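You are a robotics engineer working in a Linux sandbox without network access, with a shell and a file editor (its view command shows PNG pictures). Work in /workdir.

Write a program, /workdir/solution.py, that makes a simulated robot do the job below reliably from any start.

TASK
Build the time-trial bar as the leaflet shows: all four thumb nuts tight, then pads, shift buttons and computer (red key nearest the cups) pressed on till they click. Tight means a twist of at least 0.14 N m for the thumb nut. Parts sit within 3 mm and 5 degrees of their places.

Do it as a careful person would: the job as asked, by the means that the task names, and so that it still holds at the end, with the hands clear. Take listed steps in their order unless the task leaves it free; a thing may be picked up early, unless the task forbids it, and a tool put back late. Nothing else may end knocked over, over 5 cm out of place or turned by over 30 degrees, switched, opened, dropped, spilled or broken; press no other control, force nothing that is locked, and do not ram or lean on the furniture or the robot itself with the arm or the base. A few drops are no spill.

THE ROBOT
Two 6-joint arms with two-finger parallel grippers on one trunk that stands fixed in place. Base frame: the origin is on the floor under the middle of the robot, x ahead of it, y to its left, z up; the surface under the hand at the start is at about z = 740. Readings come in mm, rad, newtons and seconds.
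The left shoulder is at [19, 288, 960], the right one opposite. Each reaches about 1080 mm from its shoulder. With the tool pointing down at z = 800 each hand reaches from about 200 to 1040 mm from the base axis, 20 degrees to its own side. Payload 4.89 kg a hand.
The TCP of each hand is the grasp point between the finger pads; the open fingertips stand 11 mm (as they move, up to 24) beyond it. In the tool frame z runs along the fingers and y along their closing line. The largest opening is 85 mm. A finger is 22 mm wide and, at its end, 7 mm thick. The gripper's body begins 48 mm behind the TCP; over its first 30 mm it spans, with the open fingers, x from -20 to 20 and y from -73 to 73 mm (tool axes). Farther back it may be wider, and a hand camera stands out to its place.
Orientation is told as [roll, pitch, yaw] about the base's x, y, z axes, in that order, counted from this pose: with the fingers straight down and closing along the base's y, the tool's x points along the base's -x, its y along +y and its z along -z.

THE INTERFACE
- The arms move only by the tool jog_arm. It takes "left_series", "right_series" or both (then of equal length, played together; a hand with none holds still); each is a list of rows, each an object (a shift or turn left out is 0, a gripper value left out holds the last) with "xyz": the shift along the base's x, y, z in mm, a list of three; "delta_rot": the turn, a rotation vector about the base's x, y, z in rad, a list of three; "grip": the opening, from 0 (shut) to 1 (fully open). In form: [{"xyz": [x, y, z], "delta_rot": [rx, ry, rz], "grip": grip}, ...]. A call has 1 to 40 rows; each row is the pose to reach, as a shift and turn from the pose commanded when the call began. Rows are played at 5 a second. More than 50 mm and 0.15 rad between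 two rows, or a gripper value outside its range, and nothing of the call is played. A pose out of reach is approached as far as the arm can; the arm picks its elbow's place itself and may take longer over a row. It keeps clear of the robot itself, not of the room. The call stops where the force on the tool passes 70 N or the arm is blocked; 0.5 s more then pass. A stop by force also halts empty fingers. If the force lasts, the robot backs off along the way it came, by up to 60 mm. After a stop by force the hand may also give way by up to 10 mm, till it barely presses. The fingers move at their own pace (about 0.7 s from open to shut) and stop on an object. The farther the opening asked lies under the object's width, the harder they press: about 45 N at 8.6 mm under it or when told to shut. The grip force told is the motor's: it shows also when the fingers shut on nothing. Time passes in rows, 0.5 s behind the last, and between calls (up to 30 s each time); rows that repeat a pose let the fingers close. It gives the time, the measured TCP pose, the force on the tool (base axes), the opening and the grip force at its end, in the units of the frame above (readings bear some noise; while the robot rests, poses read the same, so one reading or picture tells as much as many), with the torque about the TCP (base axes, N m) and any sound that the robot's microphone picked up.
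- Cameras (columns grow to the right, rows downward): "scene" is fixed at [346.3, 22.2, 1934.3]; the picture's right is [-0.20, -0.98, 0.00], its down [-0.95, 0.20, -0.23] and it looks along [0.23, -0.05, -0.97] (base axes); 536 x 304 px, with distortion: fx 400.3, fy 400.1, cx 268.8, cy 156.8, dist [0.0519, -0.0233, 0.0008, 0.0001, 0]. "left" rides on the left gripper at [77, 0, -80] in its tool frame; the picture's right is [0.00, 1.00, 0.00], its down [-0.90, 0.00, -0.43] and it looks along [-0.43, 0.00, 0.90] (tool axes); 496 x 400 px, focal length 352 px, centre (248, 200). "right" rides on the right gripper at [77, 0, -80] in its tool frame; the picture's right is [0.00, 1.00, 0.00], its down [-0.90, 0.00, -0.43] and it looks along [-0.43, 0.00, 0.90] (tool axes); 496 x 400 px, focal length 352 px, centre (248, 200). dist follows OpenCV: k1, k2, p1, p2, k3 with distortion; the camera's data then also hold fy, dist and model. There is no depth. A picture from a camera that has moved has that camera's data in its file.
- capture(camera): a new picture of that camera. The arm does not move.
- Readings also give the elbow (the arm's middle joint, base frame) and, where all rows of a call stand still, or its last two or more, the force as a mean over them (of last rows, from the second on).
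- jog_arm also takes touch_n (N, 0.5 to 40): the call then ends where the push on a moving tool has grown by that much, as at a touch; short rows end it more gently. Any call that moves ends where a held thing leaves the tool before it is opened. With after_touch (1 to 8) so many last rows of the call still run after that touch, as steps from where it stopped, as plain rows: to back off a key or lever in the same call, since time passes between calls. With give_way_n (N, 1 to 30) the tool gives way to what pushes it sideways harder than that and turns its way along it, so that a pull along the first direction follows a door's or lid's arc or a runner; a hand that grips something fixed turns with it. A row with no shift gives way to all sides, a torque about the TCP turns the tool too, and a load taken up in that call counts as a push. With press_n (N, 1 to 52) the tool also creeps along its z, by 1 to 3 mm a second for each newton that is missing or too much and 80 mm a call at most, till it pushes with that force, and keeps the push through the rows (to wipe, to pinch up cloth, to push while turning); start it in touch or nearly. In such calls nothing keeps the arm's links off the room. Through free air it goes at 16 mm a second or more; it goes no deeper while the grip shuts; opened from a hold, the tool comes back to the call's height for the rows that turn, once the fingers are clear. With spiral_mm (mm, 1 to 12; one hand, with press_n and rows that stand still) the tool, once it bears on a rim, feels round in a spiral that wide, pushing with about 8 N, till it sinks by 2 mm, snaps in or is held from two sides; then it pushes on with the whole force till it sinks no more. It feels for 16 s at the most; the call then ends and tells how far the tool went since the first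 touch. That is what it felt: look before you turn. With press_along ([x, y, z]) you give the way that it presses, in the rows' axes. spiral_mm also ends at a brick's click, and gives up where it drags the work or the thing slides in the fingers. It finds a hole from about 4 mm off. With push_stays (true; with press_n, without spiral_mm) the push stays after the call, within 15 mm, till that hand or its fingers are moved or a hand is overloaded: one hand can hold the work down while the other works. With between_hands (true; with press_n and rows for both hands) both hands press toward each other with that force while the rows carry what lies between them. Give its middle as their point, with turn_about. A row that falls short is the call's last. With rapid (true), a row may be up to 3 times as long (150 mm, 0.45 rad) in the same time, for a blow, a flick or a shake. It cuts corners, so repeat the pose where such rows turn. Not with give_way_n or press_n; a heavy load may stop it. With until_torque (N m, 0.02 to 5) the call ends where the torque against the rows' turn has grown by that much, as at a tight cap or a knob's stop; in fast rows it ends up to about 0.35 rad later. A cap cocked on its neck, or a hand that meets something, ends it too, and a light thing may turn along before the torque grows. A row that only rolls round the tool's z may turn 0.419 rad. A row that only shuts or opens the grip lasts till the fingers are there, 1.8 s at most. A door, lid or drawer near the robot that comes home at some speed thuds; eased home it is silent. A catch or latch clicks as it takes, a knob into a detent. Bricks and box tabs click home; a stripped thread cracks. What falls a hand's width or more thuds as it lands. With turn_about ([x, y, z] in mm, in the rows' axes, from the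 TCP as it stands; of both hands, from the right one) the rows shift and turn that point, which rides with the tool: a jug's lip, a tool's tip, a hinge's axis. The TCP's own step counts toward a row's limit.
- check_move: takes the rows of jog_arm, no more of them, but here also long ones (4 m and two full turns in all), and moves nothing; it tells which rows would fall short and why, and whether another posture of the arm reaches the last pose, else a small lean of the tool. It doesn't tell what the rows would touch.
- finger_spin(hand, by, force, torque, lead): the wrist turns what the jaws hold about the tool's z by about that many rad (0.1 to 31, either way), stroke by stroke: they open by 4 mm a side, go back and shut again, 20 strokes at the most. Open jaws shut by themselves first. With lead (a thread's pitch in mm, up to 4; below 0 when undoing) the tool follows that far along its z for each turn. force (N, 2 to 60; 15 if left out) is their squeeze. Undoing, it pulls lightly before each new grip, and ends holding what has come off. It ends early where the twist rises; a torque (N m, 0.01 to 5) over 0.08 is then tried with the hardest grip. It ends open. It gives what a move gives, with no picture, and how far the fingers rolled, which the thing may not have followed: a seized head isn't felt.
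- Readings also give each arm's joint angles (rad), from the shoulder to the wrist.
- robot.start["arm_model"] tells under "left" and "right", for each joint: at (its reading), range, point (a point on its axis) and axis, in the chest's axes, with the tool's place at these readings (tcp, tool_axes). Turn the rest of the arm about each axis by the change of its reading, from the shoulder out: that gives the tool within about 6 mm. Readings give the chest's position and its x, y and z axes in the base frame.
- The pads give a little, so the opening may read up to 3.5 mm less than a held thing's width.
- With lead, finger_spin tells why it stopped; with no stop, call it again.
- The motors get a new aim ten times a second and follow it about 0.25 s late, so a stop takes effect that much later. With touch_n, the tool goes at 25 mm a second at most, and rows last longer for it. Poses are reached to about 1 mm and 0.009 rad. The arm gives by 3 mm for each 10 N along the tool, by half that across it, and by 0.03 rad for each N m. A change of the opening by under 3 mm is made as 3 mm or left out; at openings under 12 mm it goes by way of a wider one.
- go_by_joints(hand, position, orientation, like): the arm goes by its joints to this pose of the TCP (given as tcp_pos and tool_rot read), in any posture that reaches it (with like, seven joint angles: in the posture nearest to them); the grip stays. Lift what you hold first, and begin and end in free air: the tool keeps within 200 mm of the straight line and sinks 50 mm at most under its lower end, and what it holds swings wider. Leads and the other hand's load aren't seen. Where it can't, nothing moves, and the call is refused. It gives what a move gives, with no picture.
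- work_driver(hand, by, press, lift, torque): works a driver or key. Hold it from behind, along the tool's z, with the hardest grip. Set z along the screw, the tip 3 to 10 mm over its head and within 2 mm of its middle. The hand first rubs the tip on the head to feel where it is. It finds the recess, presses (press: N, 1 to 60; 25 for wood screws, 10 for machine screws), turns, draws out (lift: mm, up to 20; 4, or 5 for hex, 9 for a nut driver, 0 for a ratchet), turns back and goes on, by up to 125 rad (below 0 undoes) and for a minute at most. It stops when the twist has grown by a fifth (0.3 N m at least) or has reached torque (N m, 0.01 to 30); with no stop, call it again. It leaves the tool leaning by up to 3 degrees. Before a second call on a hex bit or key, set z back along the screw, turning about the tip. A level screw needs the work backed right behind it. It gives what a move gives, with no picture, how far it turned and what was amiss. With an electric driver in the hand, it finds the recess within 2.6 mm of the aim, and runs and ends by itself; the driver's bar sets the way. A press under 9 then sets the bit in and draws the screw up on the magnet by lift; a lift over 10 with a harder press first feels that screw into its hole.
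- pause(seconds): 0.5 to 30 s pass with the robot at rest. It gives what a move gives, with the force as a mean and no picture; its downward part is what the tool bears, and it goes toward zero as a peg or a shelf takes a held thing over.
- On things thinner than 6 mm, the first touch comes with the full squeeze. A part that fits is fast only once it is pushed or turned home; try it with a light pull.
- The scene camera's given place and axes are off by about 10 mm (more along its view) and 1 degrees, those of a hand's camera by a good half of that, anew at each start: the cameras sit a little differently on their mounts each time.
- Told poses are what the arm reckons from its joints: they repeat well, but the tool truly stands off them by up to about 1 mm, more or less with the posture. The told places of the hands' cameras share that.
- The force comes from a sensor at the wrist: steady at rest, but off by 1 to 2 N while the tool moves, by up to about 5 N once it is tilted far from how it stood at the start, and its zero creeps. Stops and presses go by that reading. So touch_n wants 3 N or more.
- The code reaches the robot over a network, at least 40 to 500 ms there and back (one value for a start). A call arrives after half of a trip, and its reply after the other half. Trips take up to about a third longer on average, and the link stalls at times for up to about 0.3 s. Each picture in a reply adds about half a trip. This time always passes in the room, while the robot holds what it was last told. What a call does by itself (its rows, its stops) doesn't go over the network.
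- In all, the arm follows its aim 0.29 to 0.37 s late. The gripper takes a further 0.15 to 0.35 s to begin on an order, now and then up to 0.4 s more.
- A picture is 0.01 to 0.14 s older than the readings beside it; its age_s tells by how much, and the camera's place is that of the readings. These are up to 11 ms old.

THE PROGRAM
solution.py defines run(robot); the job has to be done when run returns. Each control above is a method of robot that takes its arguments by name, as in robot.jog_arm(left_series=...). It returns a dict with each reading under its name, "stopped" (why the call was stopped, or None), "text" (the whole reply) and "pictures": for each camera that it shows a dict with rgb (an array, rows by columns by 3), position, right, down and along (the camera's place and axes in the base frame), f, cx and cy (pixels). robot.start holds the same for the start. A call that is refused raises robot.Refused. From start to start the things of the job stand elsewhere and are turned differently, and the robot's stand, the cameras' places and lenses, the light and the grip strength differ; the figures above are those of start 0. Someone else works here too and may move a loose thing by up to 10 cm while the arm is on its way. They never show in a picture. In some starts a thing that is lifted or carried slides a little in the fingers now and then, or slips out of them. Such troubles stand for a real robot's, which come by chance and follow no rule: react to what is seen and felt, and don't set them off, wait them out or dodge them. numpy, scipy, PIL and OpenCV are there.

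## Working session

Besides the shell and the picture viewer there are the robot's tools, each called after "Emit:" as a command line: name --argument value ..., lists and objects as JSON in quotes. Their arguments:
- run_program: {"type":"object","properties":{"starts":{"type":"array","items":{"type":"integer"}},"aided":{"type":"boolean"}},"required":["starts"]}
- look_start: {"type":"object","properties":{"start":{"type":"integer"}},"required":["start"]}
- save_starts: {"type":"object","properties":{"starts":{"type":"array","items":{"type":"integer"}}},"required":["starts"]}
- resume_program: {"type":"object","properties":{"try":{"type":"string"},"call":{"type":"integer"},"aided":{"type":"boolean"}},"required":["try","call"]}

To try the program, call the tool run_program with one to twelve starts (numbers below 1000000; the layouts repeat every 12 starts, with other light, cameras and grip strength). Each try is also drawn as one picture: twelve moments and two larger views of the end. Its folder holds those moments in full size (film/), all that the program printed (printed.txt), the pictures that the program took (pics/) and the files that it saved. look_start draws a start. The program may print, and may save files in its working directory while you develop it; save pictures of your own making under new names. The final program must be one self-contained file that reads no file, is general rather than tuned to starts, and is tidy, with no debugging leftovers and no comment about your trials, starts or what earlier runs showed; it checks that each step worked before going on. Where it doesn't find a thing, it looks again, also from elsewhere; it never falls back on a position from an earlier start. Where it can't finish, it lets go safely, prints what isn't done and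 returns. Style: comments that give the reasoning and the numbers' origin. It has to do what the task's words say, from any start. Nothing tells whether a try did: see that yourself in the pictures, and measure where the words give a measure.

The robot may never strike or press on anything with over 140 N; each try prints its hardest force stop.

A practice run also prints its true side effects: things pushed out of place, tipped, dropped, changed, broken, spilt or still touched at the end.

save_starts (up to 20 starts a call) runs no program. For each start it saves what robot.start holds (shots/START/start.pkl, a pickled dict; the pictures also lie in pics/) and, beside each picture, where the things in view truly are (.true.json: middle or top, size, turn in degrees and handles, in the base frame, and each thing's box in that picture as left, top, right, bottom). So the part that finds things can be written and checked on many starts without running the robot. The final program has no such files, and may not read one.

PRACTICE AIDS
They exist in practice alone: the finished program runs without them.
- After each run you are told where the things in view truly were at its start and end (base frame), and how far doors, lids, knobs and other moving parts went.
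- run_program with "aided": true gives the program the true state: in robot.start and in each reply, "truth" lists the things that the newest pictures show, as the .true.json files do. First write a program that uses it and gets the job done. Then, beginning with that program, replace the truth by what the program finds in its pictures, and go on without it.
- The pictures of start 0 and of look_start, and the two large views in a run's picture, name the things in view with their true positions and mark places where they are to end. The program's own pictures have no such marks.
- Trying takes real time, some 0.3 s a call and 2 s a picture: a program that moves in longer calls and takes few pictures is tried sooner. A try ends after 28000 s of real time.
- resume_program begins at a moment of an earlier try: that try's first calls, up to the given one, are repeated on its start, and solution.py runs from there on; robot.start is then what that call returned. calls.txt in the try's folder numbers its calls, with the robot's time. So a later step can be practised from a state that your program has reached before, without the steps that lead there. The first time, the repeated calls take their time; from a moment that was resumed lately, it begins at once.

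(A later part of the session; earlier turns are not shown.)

View /workdir/v/a.png

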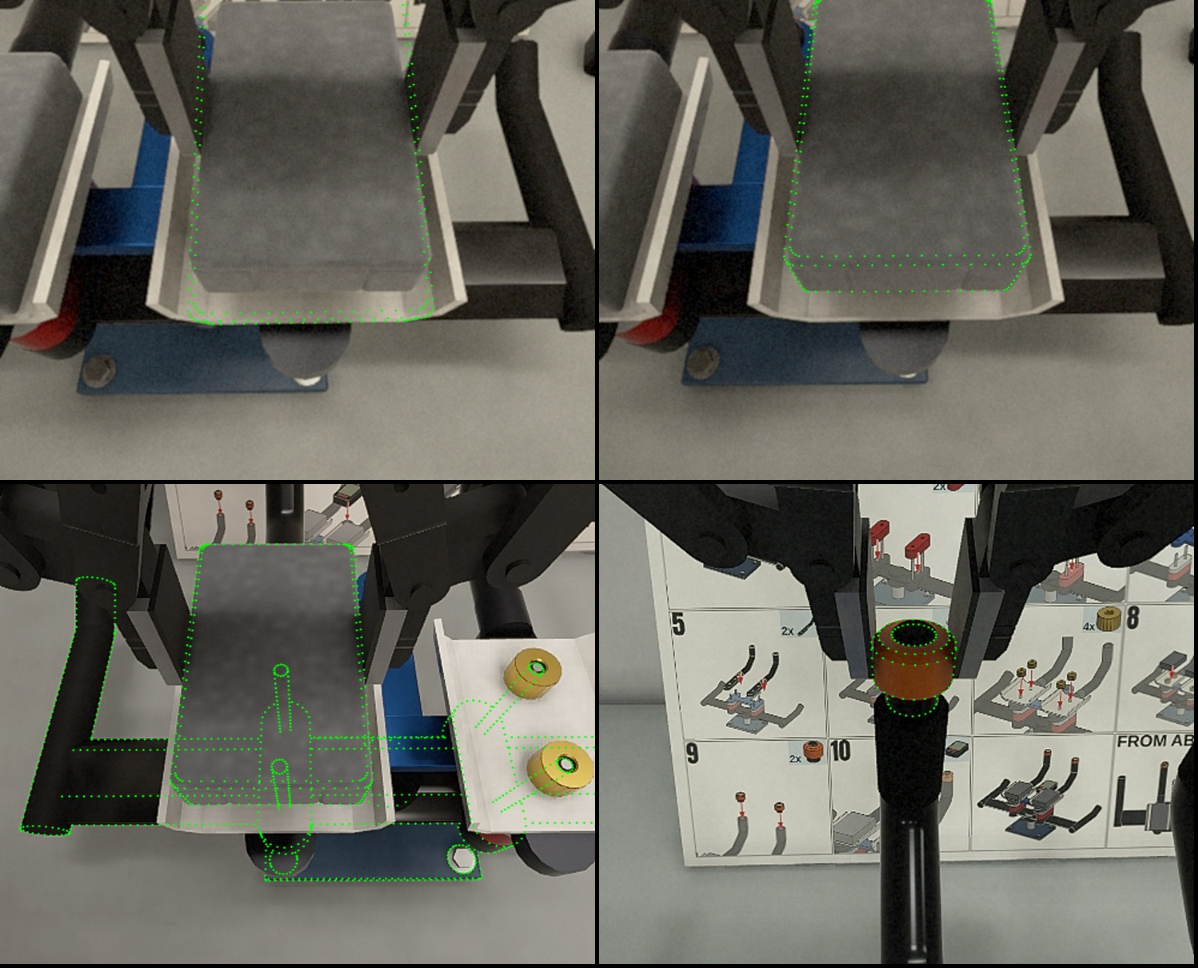

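```bash
cd /workdir && ls && wc -l src/*.py && cat src/a_geom.py src/b_models.py
```

```text
__pycache__
ba.py
cal005.npy
cal005b.npy
cal12.pkl
dev.py
exp.py
fitdev.py
lg.sh
lib0.py
mont.py
ms.py
o1.txt
o2.txt
pics
rect.py
resume.txt
runs
shots
solution.py
src
start0
survey_test.py
sv.py
t1.py
t10.py
t2.py
t20.py
t21.py
t22.py
t23.py
t24.py
t25.py
t26.py
t27.py
t28.py
t29.py
t3.py
t30.py
t31.py
t32.py
t33.py
t34.py
t35.py
t4.py
t5.py
t6.py
t7.py
t8.py
t9.py
v
  243 src/a_geom.py
  194 src/b_models.py
  211 src/c_vision.py
  158 src/d_arm.py
  180 src/e_find.py
  181 src/f_plan.py
  145 src/g_scene.py
  188 src/h_look.py
  490 src/i_build.py
 1990 total
import dataclasses
import functools
import itertools
from typing import NamedTuple

import cv2
import numpy as np
from scipy import ndimage
from scipy.spatial import ConvexHull
from scipy.spatial.transform import Rotation


# ---------------------------------------------------------------------------------------------
# Poses: 4 x 4 matrices, mm and rad
# ---------------------------------------------------------------------------------------------

def pose(at=(0, 0, 0), turn=(0, 0, 0)):
    """The pose with this origin and this rotation (a rotation vector or a matrix)."""
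    m = np.eye(4)
    m[:3, :3] = turn if np.ndim(turn) == 2 else Rotation.from_rotvec(turn).as_matrix()
    m[:3, 3] = at
    return m


def flat(x, y, z, yaw=0.0):
    return pose((x, y, z), (0, 0, yaw))


def inv(m):
    return pose(-m[:3, :3].T @ m[:3, 3], m[:3, :3].T)


def squared(m):
    """The pose with its axes made square again; rounding errors grow fast in repeated products."""
    return pose(m[:3, 3], Rotation.from_matrix(m[:3, :3]).as_matrix())


def apply(m, points):
    return np.asarray(points, float) @ m[:3, :3].T + m[:3, 3]


def shifted(m, by):
    return pose(m[:3, 3] + by, m[:3, :3])


def at_height(m, z):
    return pose((*m[:2, 3], z), m[:3, :3])


def turn_between(a, b):
    """The rotation vector, in the parent's axes, that takes pose a's axes to b's."""
    return Rotation.from_matrix(b[:3, :3] @ a[:3, :3].T).as_rotvec()


def gap_between(a, b):
    """Distance and angle between two poses."""
    return norm(b[:3, 3] - a[:3, 3]), norm(turn_between(a, b))


def blend(a, b, s):
    return pose(a[:3, 3] + s * (b[:3, 3] - a[:3, 3]),
                Rotation.from_rotvec(s * turn_between(a, b)).as_matrix() @ a[:3, :3])


def steps(a, b, mm, rad):
    """Poses from just after a to b, at most so far apart."""
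    distance, angle = gap_between(a, b)
    n = int(max(distance / mm, angle / rad)) + 1
    return [blend(a, b, (k + 1) / n) for k in range(n)]


def yaw_of(m):
    return np.arctan2(m[1, 0], m[0, 0])


def tilt_of(m):
    return np.arccos(np.clip(m[2, 2], -1, 1))


def wrap(angle):
    return (angle + np.pi) % (2 * np.pi) - np.pi


def norm(v):
    return np.linalg.norm(v, axis=-1)


def unit(v):
    v = np.asarray(v, float)
    return v / np.maximum(norm(v), 1e-9)[..., None]


def grid(*axes):
    return np.array(list(itertools.product(*axes)), float)


def within(columns, low, high):
    """Indices of the points, given as rows of x, y and z, that lie in a box."""
    x, y, z = columns
    return np.flatnonzero((x > low[0]) & (x < high[0]) & (y > low[1]) & (y < high[1]) & (z > low[2]) & (z < high[2]))


# ---------------------------------------------------------------------------------------------
# Shapes: unions of convex solids. One description serves for seeing and for keeping clear.
# ---------------------------------------------------------------------------------------------

def circle(radius, x=0.0, y=0.0, n=24):
    a = (np.arange(n) + 0.5) * 2 * np.pi / n
    return np.c_[x + radius * np.cos(a), y + radius * np.sin(a)]


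def rounded(length, width, radius, x=0.0, y=0.0):
    """Outline of a rectangle with round corners; a stadium where the radius is half the width."""
    ring = circle(radius)
    return ring + np.sign(ring) * [length / 2 - radius, width / 2 - radius] + [x, y]


def level(outline, z):
    return np.c_[outline, np.full(len(outline), z)]


def prism(outline, z0, z1):
    return np.r_[level(outline, z0), level(outline, z1)]


def box(xs, ys, zs):
    return grid(xs, ys, zs)


def tube(a, b, radius):
    """A round bar between two points of one x-z plane."""
    along = unit(np.subtract(b, a))
    ring = circle(radius) @ np.array([[0, 1, 0], np.cross(along, [0, 1, 0])])
    return np.r_[ring + a, ring + b]


class Solid:
    """The convex hull of some points."""

    def __init__(self, points):
        self.hull = ConvexHull(points)
        self.corners = self.hull.points[self.hull.vertices]
        self.planes = np.unique(self.hull.equations.round(5), axis=0)
        self.low, self.high = self.corners.min(0), self.corners.max(0)

    def edges(self):
        """Each edge's ends and the normals of the two faces that meet there."""
        hull = self.hull
        for i, (triangle, neighbours) in enumerate(zip(hull.simplices, hull.neighbors)):
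            for k, j in enumerate(neighbours):
                if j > i and hull.equations[i, :3] @ hull.equations[j, :3] < 0.9999:
                    yield *hull.points[np.delete(triangle, k)], hull.equations[i, :3], hull.equations[j, :3]

    def distance(self, points):
        """Distance from the solid: negative inside, and never overstated."""
        return (self.planes[:, :3] @ points.T + self.planes[:, 3:]).max(0)

    def hides(self, points, eye, grow):
        """Whether the solid, grown by so many mm, lies between each point and the eye."""
        start = points @ self.planes[:, :3].T + self.planes[:, 3] - grow
        end = self.planes[:, :3] @ eye + self.planes[:, 3] - grow
        with np.errstate(divide="ignore", invalid="ignore"):
            cut = start / (start - end)
        enter = np.where(start > 0, np.where(end > 0, np.inf, cut), 0).max(1)
        return enter < np.where(end > 0, cut, 1).min(1)


class Body:
    """A union of solids."""

    def __init__(self, solids):
        self.solids = [Solid(s) for s in solids]
        self.corners = np.vstack([s.corners for s in self.solids])
        self.bounds = grid(*zip(self.corners.min(0), self.corners.max(0)))

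    def inside(self):
        """Some points spread through the body."""
        points = np.random.default_rng(0).uniform(self.bounds[0], self.bounds[-1], (5000, 3))
        return points[self.distance(points, 1.0) < -1][:40]

    def skin(self, spacing):
        """Points all over the surface, about this far apart."""
        points = [self.corners]
        for triangle in np.vstack([s.hull.points[s.hull.simplices] for s in self.solids]):
            n = int(norm(triangle - np.roll(triangle, 1, 0)).max() / spacing) + 1
            i, j = np.tril_indices(n + 1)
            points.append(np.c_[n - i, i - j, j] / n @ triangle)
        points = np.vstack(points)
        first = np.unique(np.round(points / spacing), axis=0, return_index=True)[1]
        return points[first]

    def distance(self, points, up_to):
        found, columns = np.full(len(points), float(up_to)), points.T.copy()
        for s in self.solids:
            near = within(columns, s.low - up_to, s.high + up_to)
            if len(near):
                found[near] = np.minimum(found[near], s.distance(points[near]))
        return found

    def hides(self, points, eye, grow):
        hidden = np.zeros(len(points), bool)
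        rays = unit(points - eye)
        for s in self.solids:
            to_middle = (s.low + s.high) / 2 - eye
            near = ~hidden & (norm(np.cross(rays, to_middle)) < norm(s.high - s.low) / 2 + 2 * abs(grow))
            if near.any():
                hidden[near] = s.hides(points[near], eye, grow)
        return hidden


class Shape(Body):
    """A body with points along its edges and marks: closed lines on level faces, such as holes."""

    def __init__(self, solids, marks=(), spacing=3.0):
        super().__init__(solids)
        up = np.array([0.0, 0, 1])
        lines = [(*edge, edge[2] @ edge[3] < 0.87, False) for s in self.solids for edge in s.edges()]
        for mark in marks:
            facing = up if mark[0, 2] > 0 else -up
            lines += [(a, b, facing, facing, True, True) for a, b in zip(mark, np.roll(mark, 1, 0))]
        rows = []
        for a, b, one, other, sharp, is_mark in lines:
            length = norm(b - a)
            n = max(1, round(length / spacing))
            rows += [[*(a + (b - a) * (k + 0.5) / n), *(b - a) / length, *one, *other, sharp, is_mark, length / n]
                     for k in range(n)]
        rows = np.array(rows)
        # An edge whose outside lies in or against a neighbouring solid is no edge of the whole.
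        outside = rows[:, :3] + 0.6 * unit(rows[:, 6:9] + rows[:, 9:12])
        joined = self.distance(outside, 1.0) < 0.05
        for face in (rows[:, 6:9], rows[:, 9:12]):
            joined |= self.distance(rows[:, :3] + 0.3 * face, 1.0) < 0.05
        rows = rows[~joined | (rows[:, 13] > 0)]
        self.points, self.tangents, self.faces = rows[:, :3], rows[:, 3:6], (rows[:, 6:9], rows[:, 9:12])
        self.sharp, self.is_mark, self.lengths = rows[:, 12] > 0, rows[:, 13] > 0, rows[:, 14]

    def edges_seen(self, eye):
        """Indices of the edge points that show from this eye, and which of them are outline."""
        front = [np.einsum("ij,ij->i", eye - self.points, face) > 0 for face in self.faces]
        index = np.flatnonzero((front[0] != front[1]) | (self.sharp & front[0]))
        index = index[~self.hides(self.points[index], eye, -0.15)]
        return index, (front[0] != front[1])[index]


# ---------------------------------------------------------------------------------------------
# The kit. Sizes in mm, measured on the parts. Each part's origin is the middle of its underside
# (between its holes, if it has any); x points forward as the part sits on the bar.
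# ---------------------------------------------------------------------------------------------

TABLE_Z = 740.0
STUD_X, STUD_Y, STUD_TOP = 22.0, 55.0, 144.0    # four M6 studs
LEAFLET_WIDTH = 420.0
PUCK_X, SOCKET_X = 92.0, 172.0                  # the computer's mount; an extension's open tip


def holes(z, ys=(0,)):
    return [level(circle(3.3, x, y, 16), z) for x in (-STUD_X, STUD_X) for y in ys]


def stand_shape():
    wing = [(-27, 66), (-13.5, 75.5), (13.5, 75.5), (24.3, 66), (13.5, 56.7), (-13.5, 56.7)]
    solids = [box((-49.7, 49.7), (-69.7, 69.7), (0, 10)), prism(circle(14.2), 10, 43), prism(circle(20), 43, 74.5),
              [(x, y, z) for x, z in wing for y in (-186, 186)]]
    for side in (-1, 1):
        y = 186 * side
        solids += [prism(rounded(84, 28, 14, 0, STUD_Y * side), 60.3, 80),
                   tube((-30, y, 66), (105, y, 66), 12), tube((105, y, 66), (135, y, 80), 12)]
        for end in (-1, 1):
            solids += [prism(circle(3, STUD_X * end, STUD_Y * side, 16), 80, STUD_TOP),
                       prism(circle(9, 38 * end, 58 * side), 10, 11.5)]
    return Shape(solids, spacing=4.0)


def riser_shape(height):
    return Shape([prism(rounded(84, 28, 14), 0, height)], holes(height) + holes(0))


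def bridge_shape():
    lobes = [prism(rounded(84, 28, 14, 0, y), 0, 8) for y in (-STUD_Y, STUD_Y)]
    return Shape(lobes + [box((-12.7, 12.7), (-STUD_Y, STUD_Y), (0, 8)), box((0, PUCK_X), (-11.8, 11.8), (0, 8)),
                          prism(circle(16, PUCK_X), 0, 8), prism(circle(11, PUCK_X), 8, 12)],
                 holes(8, (-STUD_Y, STUD_Y)) + holes(0, (-STUD_Y, STUD_Y)))


def extension_shape():
    return Shape([prism(rounded(122, 28, 14, 1), 0, 12), tube((50, 0, 11.5), (128, 0, 11.5), 10.7),
                  tube((128, 0, 11.5), (168, 0, 39.3), 10.7), prism(circle(11.5, SOCKET_X), 47, 88)],
                 holes(12) + holes(0) + [level(circle(8.6, SOCKET_X), 88)])


def cup_shape():
    # Pairs of outer and inner (y, z) along the half profile: foot, knee and rim of the wall.
    profile = [[(29.5, 0), (29, 4)], [(39, 7.5), (36.4, 9.6)], [(42, 19.2), (38.9, 19.8)]]
    strips = [[(side * y, z) for side in (-1, 1) for y, z in profile[0]]]
    strips += [[(side * y, z) for y, z in a + b] for side in (-1, 1) for a, b in zip(profile, profile[1:])]
    return Shape([[(x, y, z) for x in (-45, 45) for y, z in strip] for strip in strips], holes(4) + holes(0))


def nut_shape():
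    return Shape([prism(circle(10), 0, 12)], [level(circle(3.5, n=16), z) for z in (0, 12)])


def pad_shape():
    return Shape([np.r_[prism(rounded(88, 54, 3), 1.5, 19), prism(rounded(85, 51, 3), 0, 20.5)]])


def button_shape():
    head = np.r_[prism(circle(11.6), 9, 20), level(circle(9.7), 22)]
    return Shape([prism(circle(7.5), 0, 9), head], [level(circle(6), 22.3)])


def computer_shape():
    def patch(x0, x1, y):
        return level(np.array([(x0, -y), (x1, -y), (x1, y), (x0, y)]), 18.2)
    return Shape([prism(rounded(68, 46, 7.5), 0, 18)], [patch(-17, 29, 18), patch(-29, -22, 13)])


def leaflet_shape():
    """A board that leans back over a base sheet; the origin is the middle of its lower edge."""
    profile = [(0, 0), (0, 2), (152, 266), (155, 264), (200, 0)]
    return Shape([[(x, y, z) for x, z in profile for y in (-LEAFLET_WIDTH / 2, LEAFLET_WIDTH / 2)]], spacing=12.0)


STAND, LEAFLET = stand_shape(), leaflet_shape()


class Hold(NamedTuple):
    """A place to pinch a part, in the part's frame."""
    centre: tuple
    axis: tuple             # the fingers close along it
    width: float
    bite: float             # how far the fingertips reach past the centre
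    seats: bool = False     # whether the part can go onto its seat in this hold


def across(xs, z, width, bite, y=0.0):
    """Holds across a part that runs along x, the best first."""
    return [Hold((x, y, z), (0, 1, 0), width, bite) for x in xs]


def around(x, z, width, bite):
    """Holds on a round part."""
    return [Hold((x, 0, z), (-np.sin(a), np.cos(a), 0), width, bite) for a in np.radians(range(0, 180, 30))]


def seating(holds):
    return [hold._replace(seats=True) for hold in holds]


def cup_holds(xs):
    """A cup is as wide as the open hand, so it is taken by one wall, which leans out by 14.4 degrees."""
    return [Hold((x, side * 39.1, 15), unit((0, side, -0.257)), 3, 4) for x in xs for side in (1, -1)]


@dataclasses.dataclass(eq=False)
class Kind:
    """One sort of part. Seats and heights are in the stand's frame."""
    name: str
    shape: Shape
    colour: str
    symmetry: int               # in how many turns about its z it looks alike
    seats: list
    holds: list
    fastening: str = "stack"
    entry: float = STUD_TOP     # the height of its underside where it meets studs, socket or rim
    proud: float = 3.0          # how far over its seat it may stop, once it is in, under a light push
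    lean: float = 0.25          # rad that the fingers may lean as they seat it

    def __post_init__(self):
        self.skin = self.shape.skin(5.0)
        self.radius = norm(self.shape.corners[:, :2]).max()
        self.hover = max(self.entry, STUD_TOP) + 22

    def alike(self, where):
        return [where @ flat(0, 0, 0, 2 * np.pi * k / self.symmetry) for k in range(self.symmetry)]


def pair(z, x=0.0):
    return [pose((x, STUD_Y, z)), pose((x, -STUD_Y, z))]


ROUND = 12

# In the order of the leaflet's steps. Each seat lies on top of the part before.
KINDS = [
    Kind("red riser", riser_shape(20), "red", 2, pair(80),
         seating(across((0,), 10, 28, 6)) + across((-25, 25), 10, 28, 6)),
    Kind("silver riser", riser_shape(10), "silver", 2, pair(100),
         seating(across((0,), 5, 28, 3)) + across((-25, 25), 5, 28, 3)),
    Kind("bridge", bridge_shape(), "blue", 1, [pose((0, 0, 110))],
         seating(across((30, 45), 4, 23.6, 2.5)) + across((60,), 4, 23.6, 2.5) + around(PUCK_X, 4, 32, 2.5)[:1]
         + [hold for y in (-STUD_Y, STUD_Y) for hold in across((28, -28), 4, 28, 2.5, y)]),
    Kind("extension", extension_shape(), "black", 1, pair(118),
         seating(across((38,), 6, 28, 3.5)) + across((80, 112), 11.5, 21.4, 7) + across((5, -30), 6, 28, 3.5)
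         + around(SOCKET_X, 70, 23, 10), proud=4),
    Kind("cup", cup_shape(), "white", 2, pair(130), seating(cup_holds((0,))) + cup_holds((-28, 28))),
    # A nut drops 4.5 mm onto its stud before the thread takes, and is spun about the tool's axis.
    Kind("thumb nut", nut_shape(), "yellow", ROUND, pair(134, -STUD_X) + pair(134, STUD_X),
         seating(around(0, 7, 20, 3.5)), "screw", proud=8, lean=0),
    Kind("pad", pad_shape(), "dark", 2, pair(134),
         seating(across((0,), 15, 53.6, 4)) + across((-25, 25), 12, 53.6, 6), "click", entry=150, proud=13),
    # The extensions' tips may be out of reach for upright fingers.
    Kind("shift button", button_shape(), "orange", ROUND, pair(197, SOCKET_X),
         seating(around(0, 15, 23.2, 4)), "click", entry=206, proud=6, lean=0.65),
    Kind("computer", computer_shape(), "any", 1, [pose((PUCK_X, 0, 118))],
         seating(across((0,), 11, 46, 5)) + across((-15, 15), 11, 46, 5), "click", entry=122, proud=5)]


# ---------------------------------------------------------------------------------------------
# The hand, in the tool frame
# ---------------------------------------------------------------------------------------------

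FULL_GAP = 85.0
DOWN = np.diag([-1.0, 1, -1])                   # the tool's axes at roll = pitch = yaw = 0
CAMERA_MOUNT = pose((76.9, 0, -80.3), unit([(0, 1, 0), (-0.9028, 0, -0.43), (-0.43, 0, 0.9028)]).T)


def tip_reach(gap):
    """How far the fingertips stand beyond the TCP: they swing on 57.5 mm links, from 11 to 24 mm."""
    return np.sqrt(57.5 ** 2 - (gap / 2 - 5.5) ** 2) - 33


def finger_solids(gap):
    """Pad, back and linkage of both fingers."""
    g, t, s = gap / 2, tip_reach(gap), gap / FULL_GAP
    pieces = [(11, [(g, t), (g + 7, t), (g, t - 38), (g + 7, t - 38)]),
              (8, [(g + 7, t - 5), (g + 11.5, t - 8), (g + 14, t - 38), (g + 7, t - 38)]),
              (19, [(g, t - 38), (g + 14, t - 38), (g + 28, t - 42), (g + 32, t - 50),
                    (65 + 8 * s, -58 - 22 * s), (58 + 8 * s, -70 - 22 * s), (8, -75), (8, -62)])]
    return [[(x, side * y, z) for x in (-half, half) for y, z in outline]
            for side in (-1, 1) for half, outline in pieces]


BODY_SOLIDS = [[(x, y, z) for x in (-16, 16) for y, z in grid((-18, 18), (-47,)).tolist() + [(-43, -80), (43, -80), (-38, -100), (38, -100)]],
               prism(circle(39, n=12), -300, -95),
               [(x, y, z) for y in (-16, 16) for x, z in ((86, -78), (98, -103), (70, -115), (58, -92), (36, -125), (36, -112))]]
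```

```bash
cd /workdir && cat src/c_vision.py src/d_arm.py
```

```text
# ---------------------------------------------------------------------------------------------
# Seeing: shapes are fitted to the edges in pictures
# ---------------------------------------------------------------------------------------------

# Hue and its tolerance in degrees; brightness against the table's. Gloss and shade shift both a lot.
HUES = {"red": (0, 9), "orange": (20, 9), "yellow": (46, 11), "blue": (214, 14)}
GREYS = {"black": (0, 0.5), "dark": (0.35, 0.92), "silver": (0.3, 9), "white": (1.0, 9), "any": (0, 9)}


def ramp(value, zero, one):
    return np.clip((value - zero) / (one - zero), 0, 1)


@functools.cache
def fingers(gap):
    return Body(finger_solids(gap))


class Sight:
    """What a hand camera has in view from one tool pose. It follows the arm's latest calibration."""

    def __init__(self, arm, tool, gap):
        self.arm, self.tool = arm, tool
        self.fingers = (fingers(round(gap)), tool)
        self.focal = arm.lens["f"]
        self.centre = np.array([arm.lens["cx"], arm.lens["cy"]]) - 0.5
        self.size = np.array(np.shape(arm.lens["rgb"])[1::-1])

    @property
    def camera(self):
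        return self.tool @ CAMERA_MOUNT @ self.arm.camera_error

    def project(self, points):
        """Pixels of points in the base frame; far off the picture for points behind the camera."""
        q = apply(inv(self.camera), points)
        return self.focal * q[..., :2] / np.maximum(q[..., 2:], 1e-2) + self.centre

    def shows(self, points, others=(), grow=1.0):
        """Which points lie in the picture, hidden neither by the fingers nor by the other things."""
        pixels = self.project(points)
        seen = np.all((pixels > 3) & (pixels < self.size - 4), axis=1)
        for shape, where in (self.fingers, *others):
            if seen.any():
                back = inv(where)
                seen[seen] = ~shape.hides(apply(back, points[seen]), apply(back, self.camera[:3, 3]), grow)
        return seen

    def share(self, shape, where, others):
        """How much of the shape is in the picture and not hidden by other things."""
        return self.shows(apply(where, shape.points[::1 + len(shape.points) // 40]), others).mean()


class View(Sight):
    """One picture of a hand camera."""

    def __init__(self, picture, arm):
        axes = Rotation.from_matrix(np.array([picture["right"], picture["down"], picture["along"]]).T)
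        super().__init__(arm, pose(picture["position"], axes.as_matrix()) @ inv(CAMERA_MOUNT), arm.gap)
        self.rgb = np.asarray(picture["rgb"])
        # Blur acts on light, not on stored values: only in linear light does an edge keep its place.
        self.light = cv2.GaussianBlur((self.rgb.astype(np.float32) / 255) ** 2.2, (0, 0), 0.6)
        self.tints = {}

    def clear_of(self, things):
        """A mask of the pixels that show neither the fingers nor any of these things."""
        mask = np.ones(self.rgb.shape[:2], np.uint8)
        for shape, where in (self.fingers, *things):
            to_camera = inv(self.camera) @ where
            for solid in shape.solids:
                q = apply(to_camera, solid.corners)
                if (q[:, 2] > 5).any():
                    pixels = self.focal * q[:, :2] / np.maximum(q[:, 2:], 5) + self.centre
                    cv2.fillConvexPoly(mask, cv2.convexHull(pixels.round().astype(np.int32)), 0)
        return cv2.erode(mask, np.ones((7, 7)), borderValue=0).astype(np.float32)

    def tone(self):
        """The picture with the grey of the table, which fills most of it, scaled to 1."""
        image = self.light ** (1 / 2.2)
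        pixels = image[160::2, ::2].reshape(-1, 3)      # below the fingers
        value = pixels.mean(1)
        return image / np.maximum(np.median(pixels[value >= 0.6 * np.percentile(value, 80)], axis=0), 0.05)

    def tint(self, colour):
        """How well each pixel has this colour, from 0 to 1."""
        if colour not in self.tints:
            hue, saturation, value = cv2.split(cv2.cvtColor(self.tone, cv2.COLOR_RGB2HSV))
            if colour in HUES:
                middle, half_width = HUES[colour]
                off = abs((hue - middle + 180) % 360 - 180)
                tint = ramp(off, half_width + 6, half_width) * ramp(saturation, 0.2, 0.35) * ramp(value, 0.1, 0.2)
            elif colour in GREYS:
                low, high = GREYS[colour]
                tint = ramp(value, low - 0.12, low) * ramp(value, high + 0.12, high) * ramp(saturation * value, 0.25, 0.15)
            else:
                tint = self.bare()
            self.tints[colour] = (255 * tint).astype(np.uint8)
        return self.tints[colour] / np.float32(255)

    def bare(self):
        """A mask of the pixels that show bare table: wide smooth patches of its grey, and shade."""
        image = cv2.GaussianBlur(np.log(self.tone + 0.15), (0, 0), 1.0)
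        slope = sum(cv2.Sobel(image, -1, *order, scale=1 / 8) ** 2 for order in ((0, 1), (1, 0))).mean(2) ** 0.5
        value = self.tone.mean(2)
        smooth = (slope < 0.025) & (value > 0.3) & (np.ptp(self.tone, axis=2) < 0.2)
        labels, count = ndimage.label(ndimage.binary_erosion(smooth, border_value=1))
        wide = (np.bincount(labels.ravel()) > 500) & (ndimage.mean(value, labels, np.arange(count + 1)) < 1.19)
        return ndimage.binary_dilation((labels > 0) & (wide[labels] | (value < 0.8)), iterations=2)

    def sample(self, image, pixels):
        pixels = np.clip(pixels, -5, 5000).astype(np.float32)
        return cv2.remap(image, pixels[..., 0], pixels[..., 1], cv2.INTER_CUBIC, borderMode=cv2.BORDER_REPLICATE)


class EdgeMatch:
    """A shape's visible edge points in one view, each with the picture's edge next to it."""

    def __init__(self, view, shape, where, others, reach):
        self.view = view
        index, outline = shape.edges_seen(apply(inv(where), view.camera[:3, 3]))
        seen = view.shows(apply(where, shape.points[index]), others)
        index, self.outline = index[seen], outline[seen]
        self.points, self.is_mark = shape.points[index], shape.is_mark[index]
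        self.count = len(index)
        if not self.count:
            return
        pixels = view.project(apply(where, self.points))
        step = view.project(apply(where, self.points + 0.1 * shape.tangents[index])) - pixels
        self.normals = unit(step[:, ::-1] * [-1, 1])
        self.length = 10 * norm(step) * shape.lengths[index]                # in pixels
        self.scale = view.focal / norm(apply(where, self.points) - view.camera[:3, 3])     # pixels a mm
        offsets = np.arange(-reach - 1.5, reach + 1.51, 0.5)
        profile = view.sample(view.light, pixels[:, None] + offsets[:, None] * self.normals[:, None])
        rise = profile[:, 2:] - profile[:, :-2]
        slope, offsets = norm(rise), offsets[2:-2]
        # Contrast in grey levels per pixel, so that dark edges count as they do for the eye.
        contrast = (116 * slope / (np.maximum(profile[:, 1:-1].mean(2), 0) + 0.003) ** 0.55)[:, 1:-1]
        peaks = (slope[:, 1:-1] >= slope[:, 2:]) & (slope[:, 1:-1] > slope[:, :-2])
        merit = peaks * np.minimum(contrast, 40) * np.exp(-0.7 * (offsets / reach) ** 2)
        rows, k = np.arange(self.count), merit.argmax(1)
        a, b, c = (slope[rows, k + i] for i in range(3))
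        self.offset = offsets[k] + np.clip(0.25 * (a - c) / np.minimum(a - 2 * b + c, -1e-9), -0.25, 0.25)
        self.found = pixels + self.offset[:, None] * self.normals
        self.strength = np.clip((contrast[rows, k] - 4) / 12, 0, 1) * peaks[rows, k]
        self.polarity = np.sign(rise[rows, k + 1].sum(1))

    def linearised(self, where, about):
        """Misses along the normals, and their change with a small move of the shape and of the camera."""
        to_camera = inv(self.view.camera) @ where
        q = apply(to_camera, self.points)
        miss = np.einsum("ij,ij->i", self.view.project(apply(where, self.points)) - self.found, self.normals)
        by_q = np.c_[self.normals, -np.einsum("ij,ij->i", self.normals, q[:, :2]) / q[:, 2]]
        by_q *= self.view.focal / q[:, 2:]
        by_point = by_q @ (to_camera @ about)[:3, :3]
        return miss, np.c_[by_point, np.cross(apply(inv(about), self.points), by_point)], -np.c_[by_q, np.cross(q, by_q)]


# How far a pose on the table may differ from its guess, along and about x, y, z (mm, rad).
ON_TABLE = (30, 30, 0.7, 0.003, 0.003, 0.5)
VIEW_NOISE = 0.5        # px: the told pose of each single view is off by about that
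EDGE_NOISE = 1.0        # px for 3 px of edge; above their scatter, since neighbours err together


def fit(shape, guess, views, others=(), freedom=ON_TABLE, reaches=(6, 3, 2, 1.5), about=np.eye(4), calibrate=False):
    """The pose near the guess at which the shape's edges lie best on those of the pictures.

    The freedom counts along and about the axes of about, a pose in the shape's frame.
    With calibrate, the error of the camera's mount is solved for too. Returns the pose and the
    edge matches of the last round.
    """
    where, matches = guess, []
    for reach in reaches:
        matches = [m for m in (EdgeMatch(v, shape, where, others, reach) for v in views) if m.count]
        if not matches:
            break
        # Unknowns: pose (6), camera mount (6), a shift of all edges to their dark side, a shift per view.
        blocks = []
        for i, m in enumerate(matches):
            miss, by_pose, by_camera = m.linearised(where, about)
            by_view = np.zeros((m.count, 2 * len(matches)))
            by_view[:, 2 * i:2 * i + 2] = m.normals
            weight = m.strength * np.minimum(m.length / 3, 1.5) / EDGE_NOISE ** 2
            blocks.append(np.c_[miss, weight, by_pose, by_camera, m.polarity, by_view])
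        table = np.vstack(blocks)
        miss, weight, jacobian = table[:, 0], table[:, 1], table[:, 2:]
        spread = np.r_[freedom, np.array([10, 10, 10, 0.02, 0.02, 0.02]) * (1 if calibrate else 1e-6), 0.3,
                       np.full(2 * len(matches), VIEW_NOISE / 4 if len(matches) > 1 else 1e-4)]
        so_far = inv(guess @ about) @ where @ about
        drift = np.zeros(len(spread))
        drift[:6] = np.r_[so_far[:3, 3], turn_between(np.eye(4), so_far)]
        x = np.zeros(len(spread))
        for _ in range(6):
            w = weight / (1 + ((miss + jacobian @ x) / (reach / 3)) ** 2)
            x = -np.linalg.solve(jacobian.T @ (jacobian * w[:, None]) + np.diag(spread ** -2.0),
                                 jacobian.T @ (w * miss) + drift / spread ** 2)
        where = squared(where @ about @ pose(x[:3], x[3:6]) @ inv(about))
        if calibrate:
            views[0].arm.camera_error = views[0].arm.camera_error @ pose(x[6:9], x[9:12])
    return where, matches


def support(matches):
    """The share of the visible outline and marks that has an edge of the picture on it."""
    hit = total = 0.0
    for m in matches:
        length = m.length * (m.outline | m.is_mark)
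        hit += (length * m.strength * (abs(m.offset) < np.maximum(1.3, 0.6 * m.scale))).sum()
        total += length.sum()
    return hit / max(total, 20.0)


# ---------------------------------------------------------------------------------------------
# One arm: its reach, its moves, its camera
# ---------------------------------------------------------------------------------------------

ROW_MM, ROW_RAD = 46.0, 0.135       # a little under what one row may take


class Trouble(Exception):
    """A step did not work out; the caller may look again and retry."""


class Arm:
    def __init__(self, robot, name):
        self.robot, self.name = robot, name
        self.side = 1 if name == "left" else -1
        self.reading = robot.start
        self.lens = robot.start["pictures"][name]
        self.heard = ""
        self.camera_error = np.eye(4)       # true camera pose in the frame of the told one
        self.tcp_bias = np.zeros(3)         # the TCP as the camera's pose implies it, less the told TCP
        self.stand = None                   # the stand's pose as this arm sees it; the arms differ by 1 to 3 mm
        self.latest = None                  # the picture taken since the last move, if any
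        self.aim = self.tool                # the commanded pose, which rows count from
        model = robot.start["arm_model"][name]
        self.turning = [i for i, axis in enumerate(model["axis"]) if norm(axis) > 0.5]
        chest = pose(robot.start["chest position"], np.array(robot.start["chest axes"]).T)
        self.zero = np.array(model["at"])[self.turning]
        self.limits = np.array(model["range"])[self.turning]
        self.pivots = apply(chest, np.array(model["point"])[self.turning])
        self.axes = unit(np.array(model["axis"])[self.turning]) @ chest[:3, :3].T
        self.home = chest @ pose(model["tcp"], Rotation.from_matrix(np.array(model["tool_axes"]).T).as_matrix())

    def read(self, key):
        return np.array(self.reading[f"{self.name}_{key}"], float)

    @property
    def tool(self):
        """The measured pose of the TCP, in the frame that this arm's pictures are told in."""
        if self.latest is not None:
            return self.latest.tool
        axes = Rotation.from_euler("xyz", self.read("tool_rot")).as_matrix() @ DOWN
        return pose(self.read("tcp_pos") + self.tcp_bias, axes)

    @property
    def gap(self):
        return float(np.clip(self.read("finger_gap"), 0, FULL_GAP))

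    @property
    def joints(self):
        return self.read("joint angles")[self.turning]

    def forward(self, joints):
        """The tool's pose, and a point on and the direction of each joint's axis."""
        turns = Rotation.from_rotvec(self.axes * (joints - self.zero)[:, None]).as_matrix()
        turn, shift, pivots, axes = np.eye(3), np.zeros(3), [], []
        for own, pivot, axis in zip(turns, self.pivots, self.axes):
            pivots.append(turn @ pivot + shift)
            axes.append(turn @ axis)
            turn = turn @ own
            shift = pivots[-1] - turn @ pivot
        return pose(shift, turn) @ self.home, np.array(pivots), np.array(axes)

    def solve(self, target, near=None):
        """Joint angles for a tool pose, or None if it is out of easy reach.

        With near, the wrist roll stays continuous with those angles; else any roll in range will do.
        """
        joints = (self.zero if near is None else near).copy()
        for _ in range(25):
            tool, pivots, axes = self.forward(joints)
            # The first five joints place the TCP and aim the fingers; the last one only rolls.
            miss = np.r_[target[:3, 3] - tool[:3, 3], 300 * (target[:3, 2] - tool[:3, 2])]
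            if norm(miss) < 0.3:
                break
            jacobian = np.c_[np.cross(axes, tool[:3, 3] - pivots), 300 * np.cross(axes, tool[:3, 2])][:5].T
            step = np.linalg.solve(jacobian.T @ jacobian + 30 * np.eye(5), jacobian.T @ miss)
            joints[:5] += step * min(1, 0.5 / abs(step).max())
            joints[2] = max(joints[2], 0.2)
        else:
            return None
        joints[5] += turn_between(tool, target) @ axes[5]
        if near is None:
            joints[5] = wrap(joints[5])
        # The model is good to 6 mm only, so the elbow keeps well short of straight.
        inside = np.all(joints > self.limits[:, 0] + 0.12) and np.all(joints < self.limits[:, 1] - 0.12)
        return joints if inside and joints[2] > 0.35 else None

    def body(self):
        """The hand and forearm where they are now, as a thing for the other arm to avoid."""
        pivots = self.forward(self.joints)[1]
        cube = 55 * grid((-1, 1), (-1, 1), (-1, 1))
        links = [np.r_[a + cube, b + cube] for a, b in zip(pivots[2:], pivots[3:])]
        return Body([apply(self.tool, s) for s in finger_solids(self.gap) + BODY_SOLIDS] + links), np.eye(4)

    def call(self, control, **arguments):
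        self.reading = getattr(self.robot, control)(**arguments)
        self.heard += str(self.reading.get("heard") or "")
        self.latest = None
        self.aim = self.tool
        return self.reading

    def play(self, poses, gap=None, **options):
        """Plays poses as rows. Returns why it stopped, or None."""
        for first in range(0, len(poses), 40):
            start, part = self.aim, poses[first:first + 40]
            rows = [{"xyz": (p[:3, 3] - start[:3, 3]).tolist(), "delta_rot": turn_between(start, p).tolist()}
                    for p in part]
            if gap is not None:
                rows[0]["grip"] = float(np.clip(gap / FULL_GAP, 0, 1))
            if self.call("jog_arm", **{f"{self.name}_series": rows}, **options)["stopped"]:
                break
            # The tool stops a few tenths of a mm off its aim, by chance. Taking each reading for
            # the aim would add up two such errors; a third of it only mends a lasting offset.
            distance, angle = gap_between(part[-1], self.tool)
            if distance < 2.5 and angle < 0.03 and "press_n" not in options:
                self.aim = blend(part[-1], self.tool, 0.33 if gap_between(start, part[-1])[0] > 1 else 0)
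        return self.reading["stopped"]

    def rows_through(self, waypoints, step=ROW_MM):
        return [row for a, b in zip([self.aim, *waypoints], waypoints) for row in steps(a, b, step, ROW_RAD)]

    def travel(self, rows, gap=None):
        """Plays rows that should meet nothing."""
        stopped = self.play(rows, gap)
        if stopped:
            raise Trouble(f"the {self.name} arm was stopped: {stopped}")
        if gap_between(rows[-1], self.tool)[0] > 8:
            raise Trouble(f"the {self.name} arm fell short")

    def exactly(self, target):
        """Goes to a pose close by, to 0.3 mm across.

        The arm doesn't act on steps under about 1 mm and ends each move off by chance. So it
        comes in from a little way off, again if need be.
        """
        for _ in range(5):
            self.travel(self.rows_through([shifted(target, (2.5, 2.5, 2.5)) @ pose(turn=(0.02, 0.02, 0.02)), target]))
            if norm((self.tool - target)[:2, 3]) < 0.3 and gap_between(target, self.tool)[1] < 0.006:
                break

    def grip(self, gap):
        self.play([self.aim], gap)

    def relax(self, free):
        """Gives way till the force is as in free air. The arm yields by up to 0.3 mm a newton."""
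        for _ in range(4):
            push = self.read("force") - free
            if norm(push) < 4:
                break
            self.play(self.rows_through([shifted(self.aim, 0.25 * push)], 5))

    def look(self):
        self.latest = View(self.robot.capture(camera=self.name)["pictures"][self.name], self)
        bias = self.latest.tool[:3, 3] - self.read("tcp_pos")
        self.aim, self.tcp_bias = shifted(self.aim, bias - self.tcp_bias), bias
        return self.latest
```

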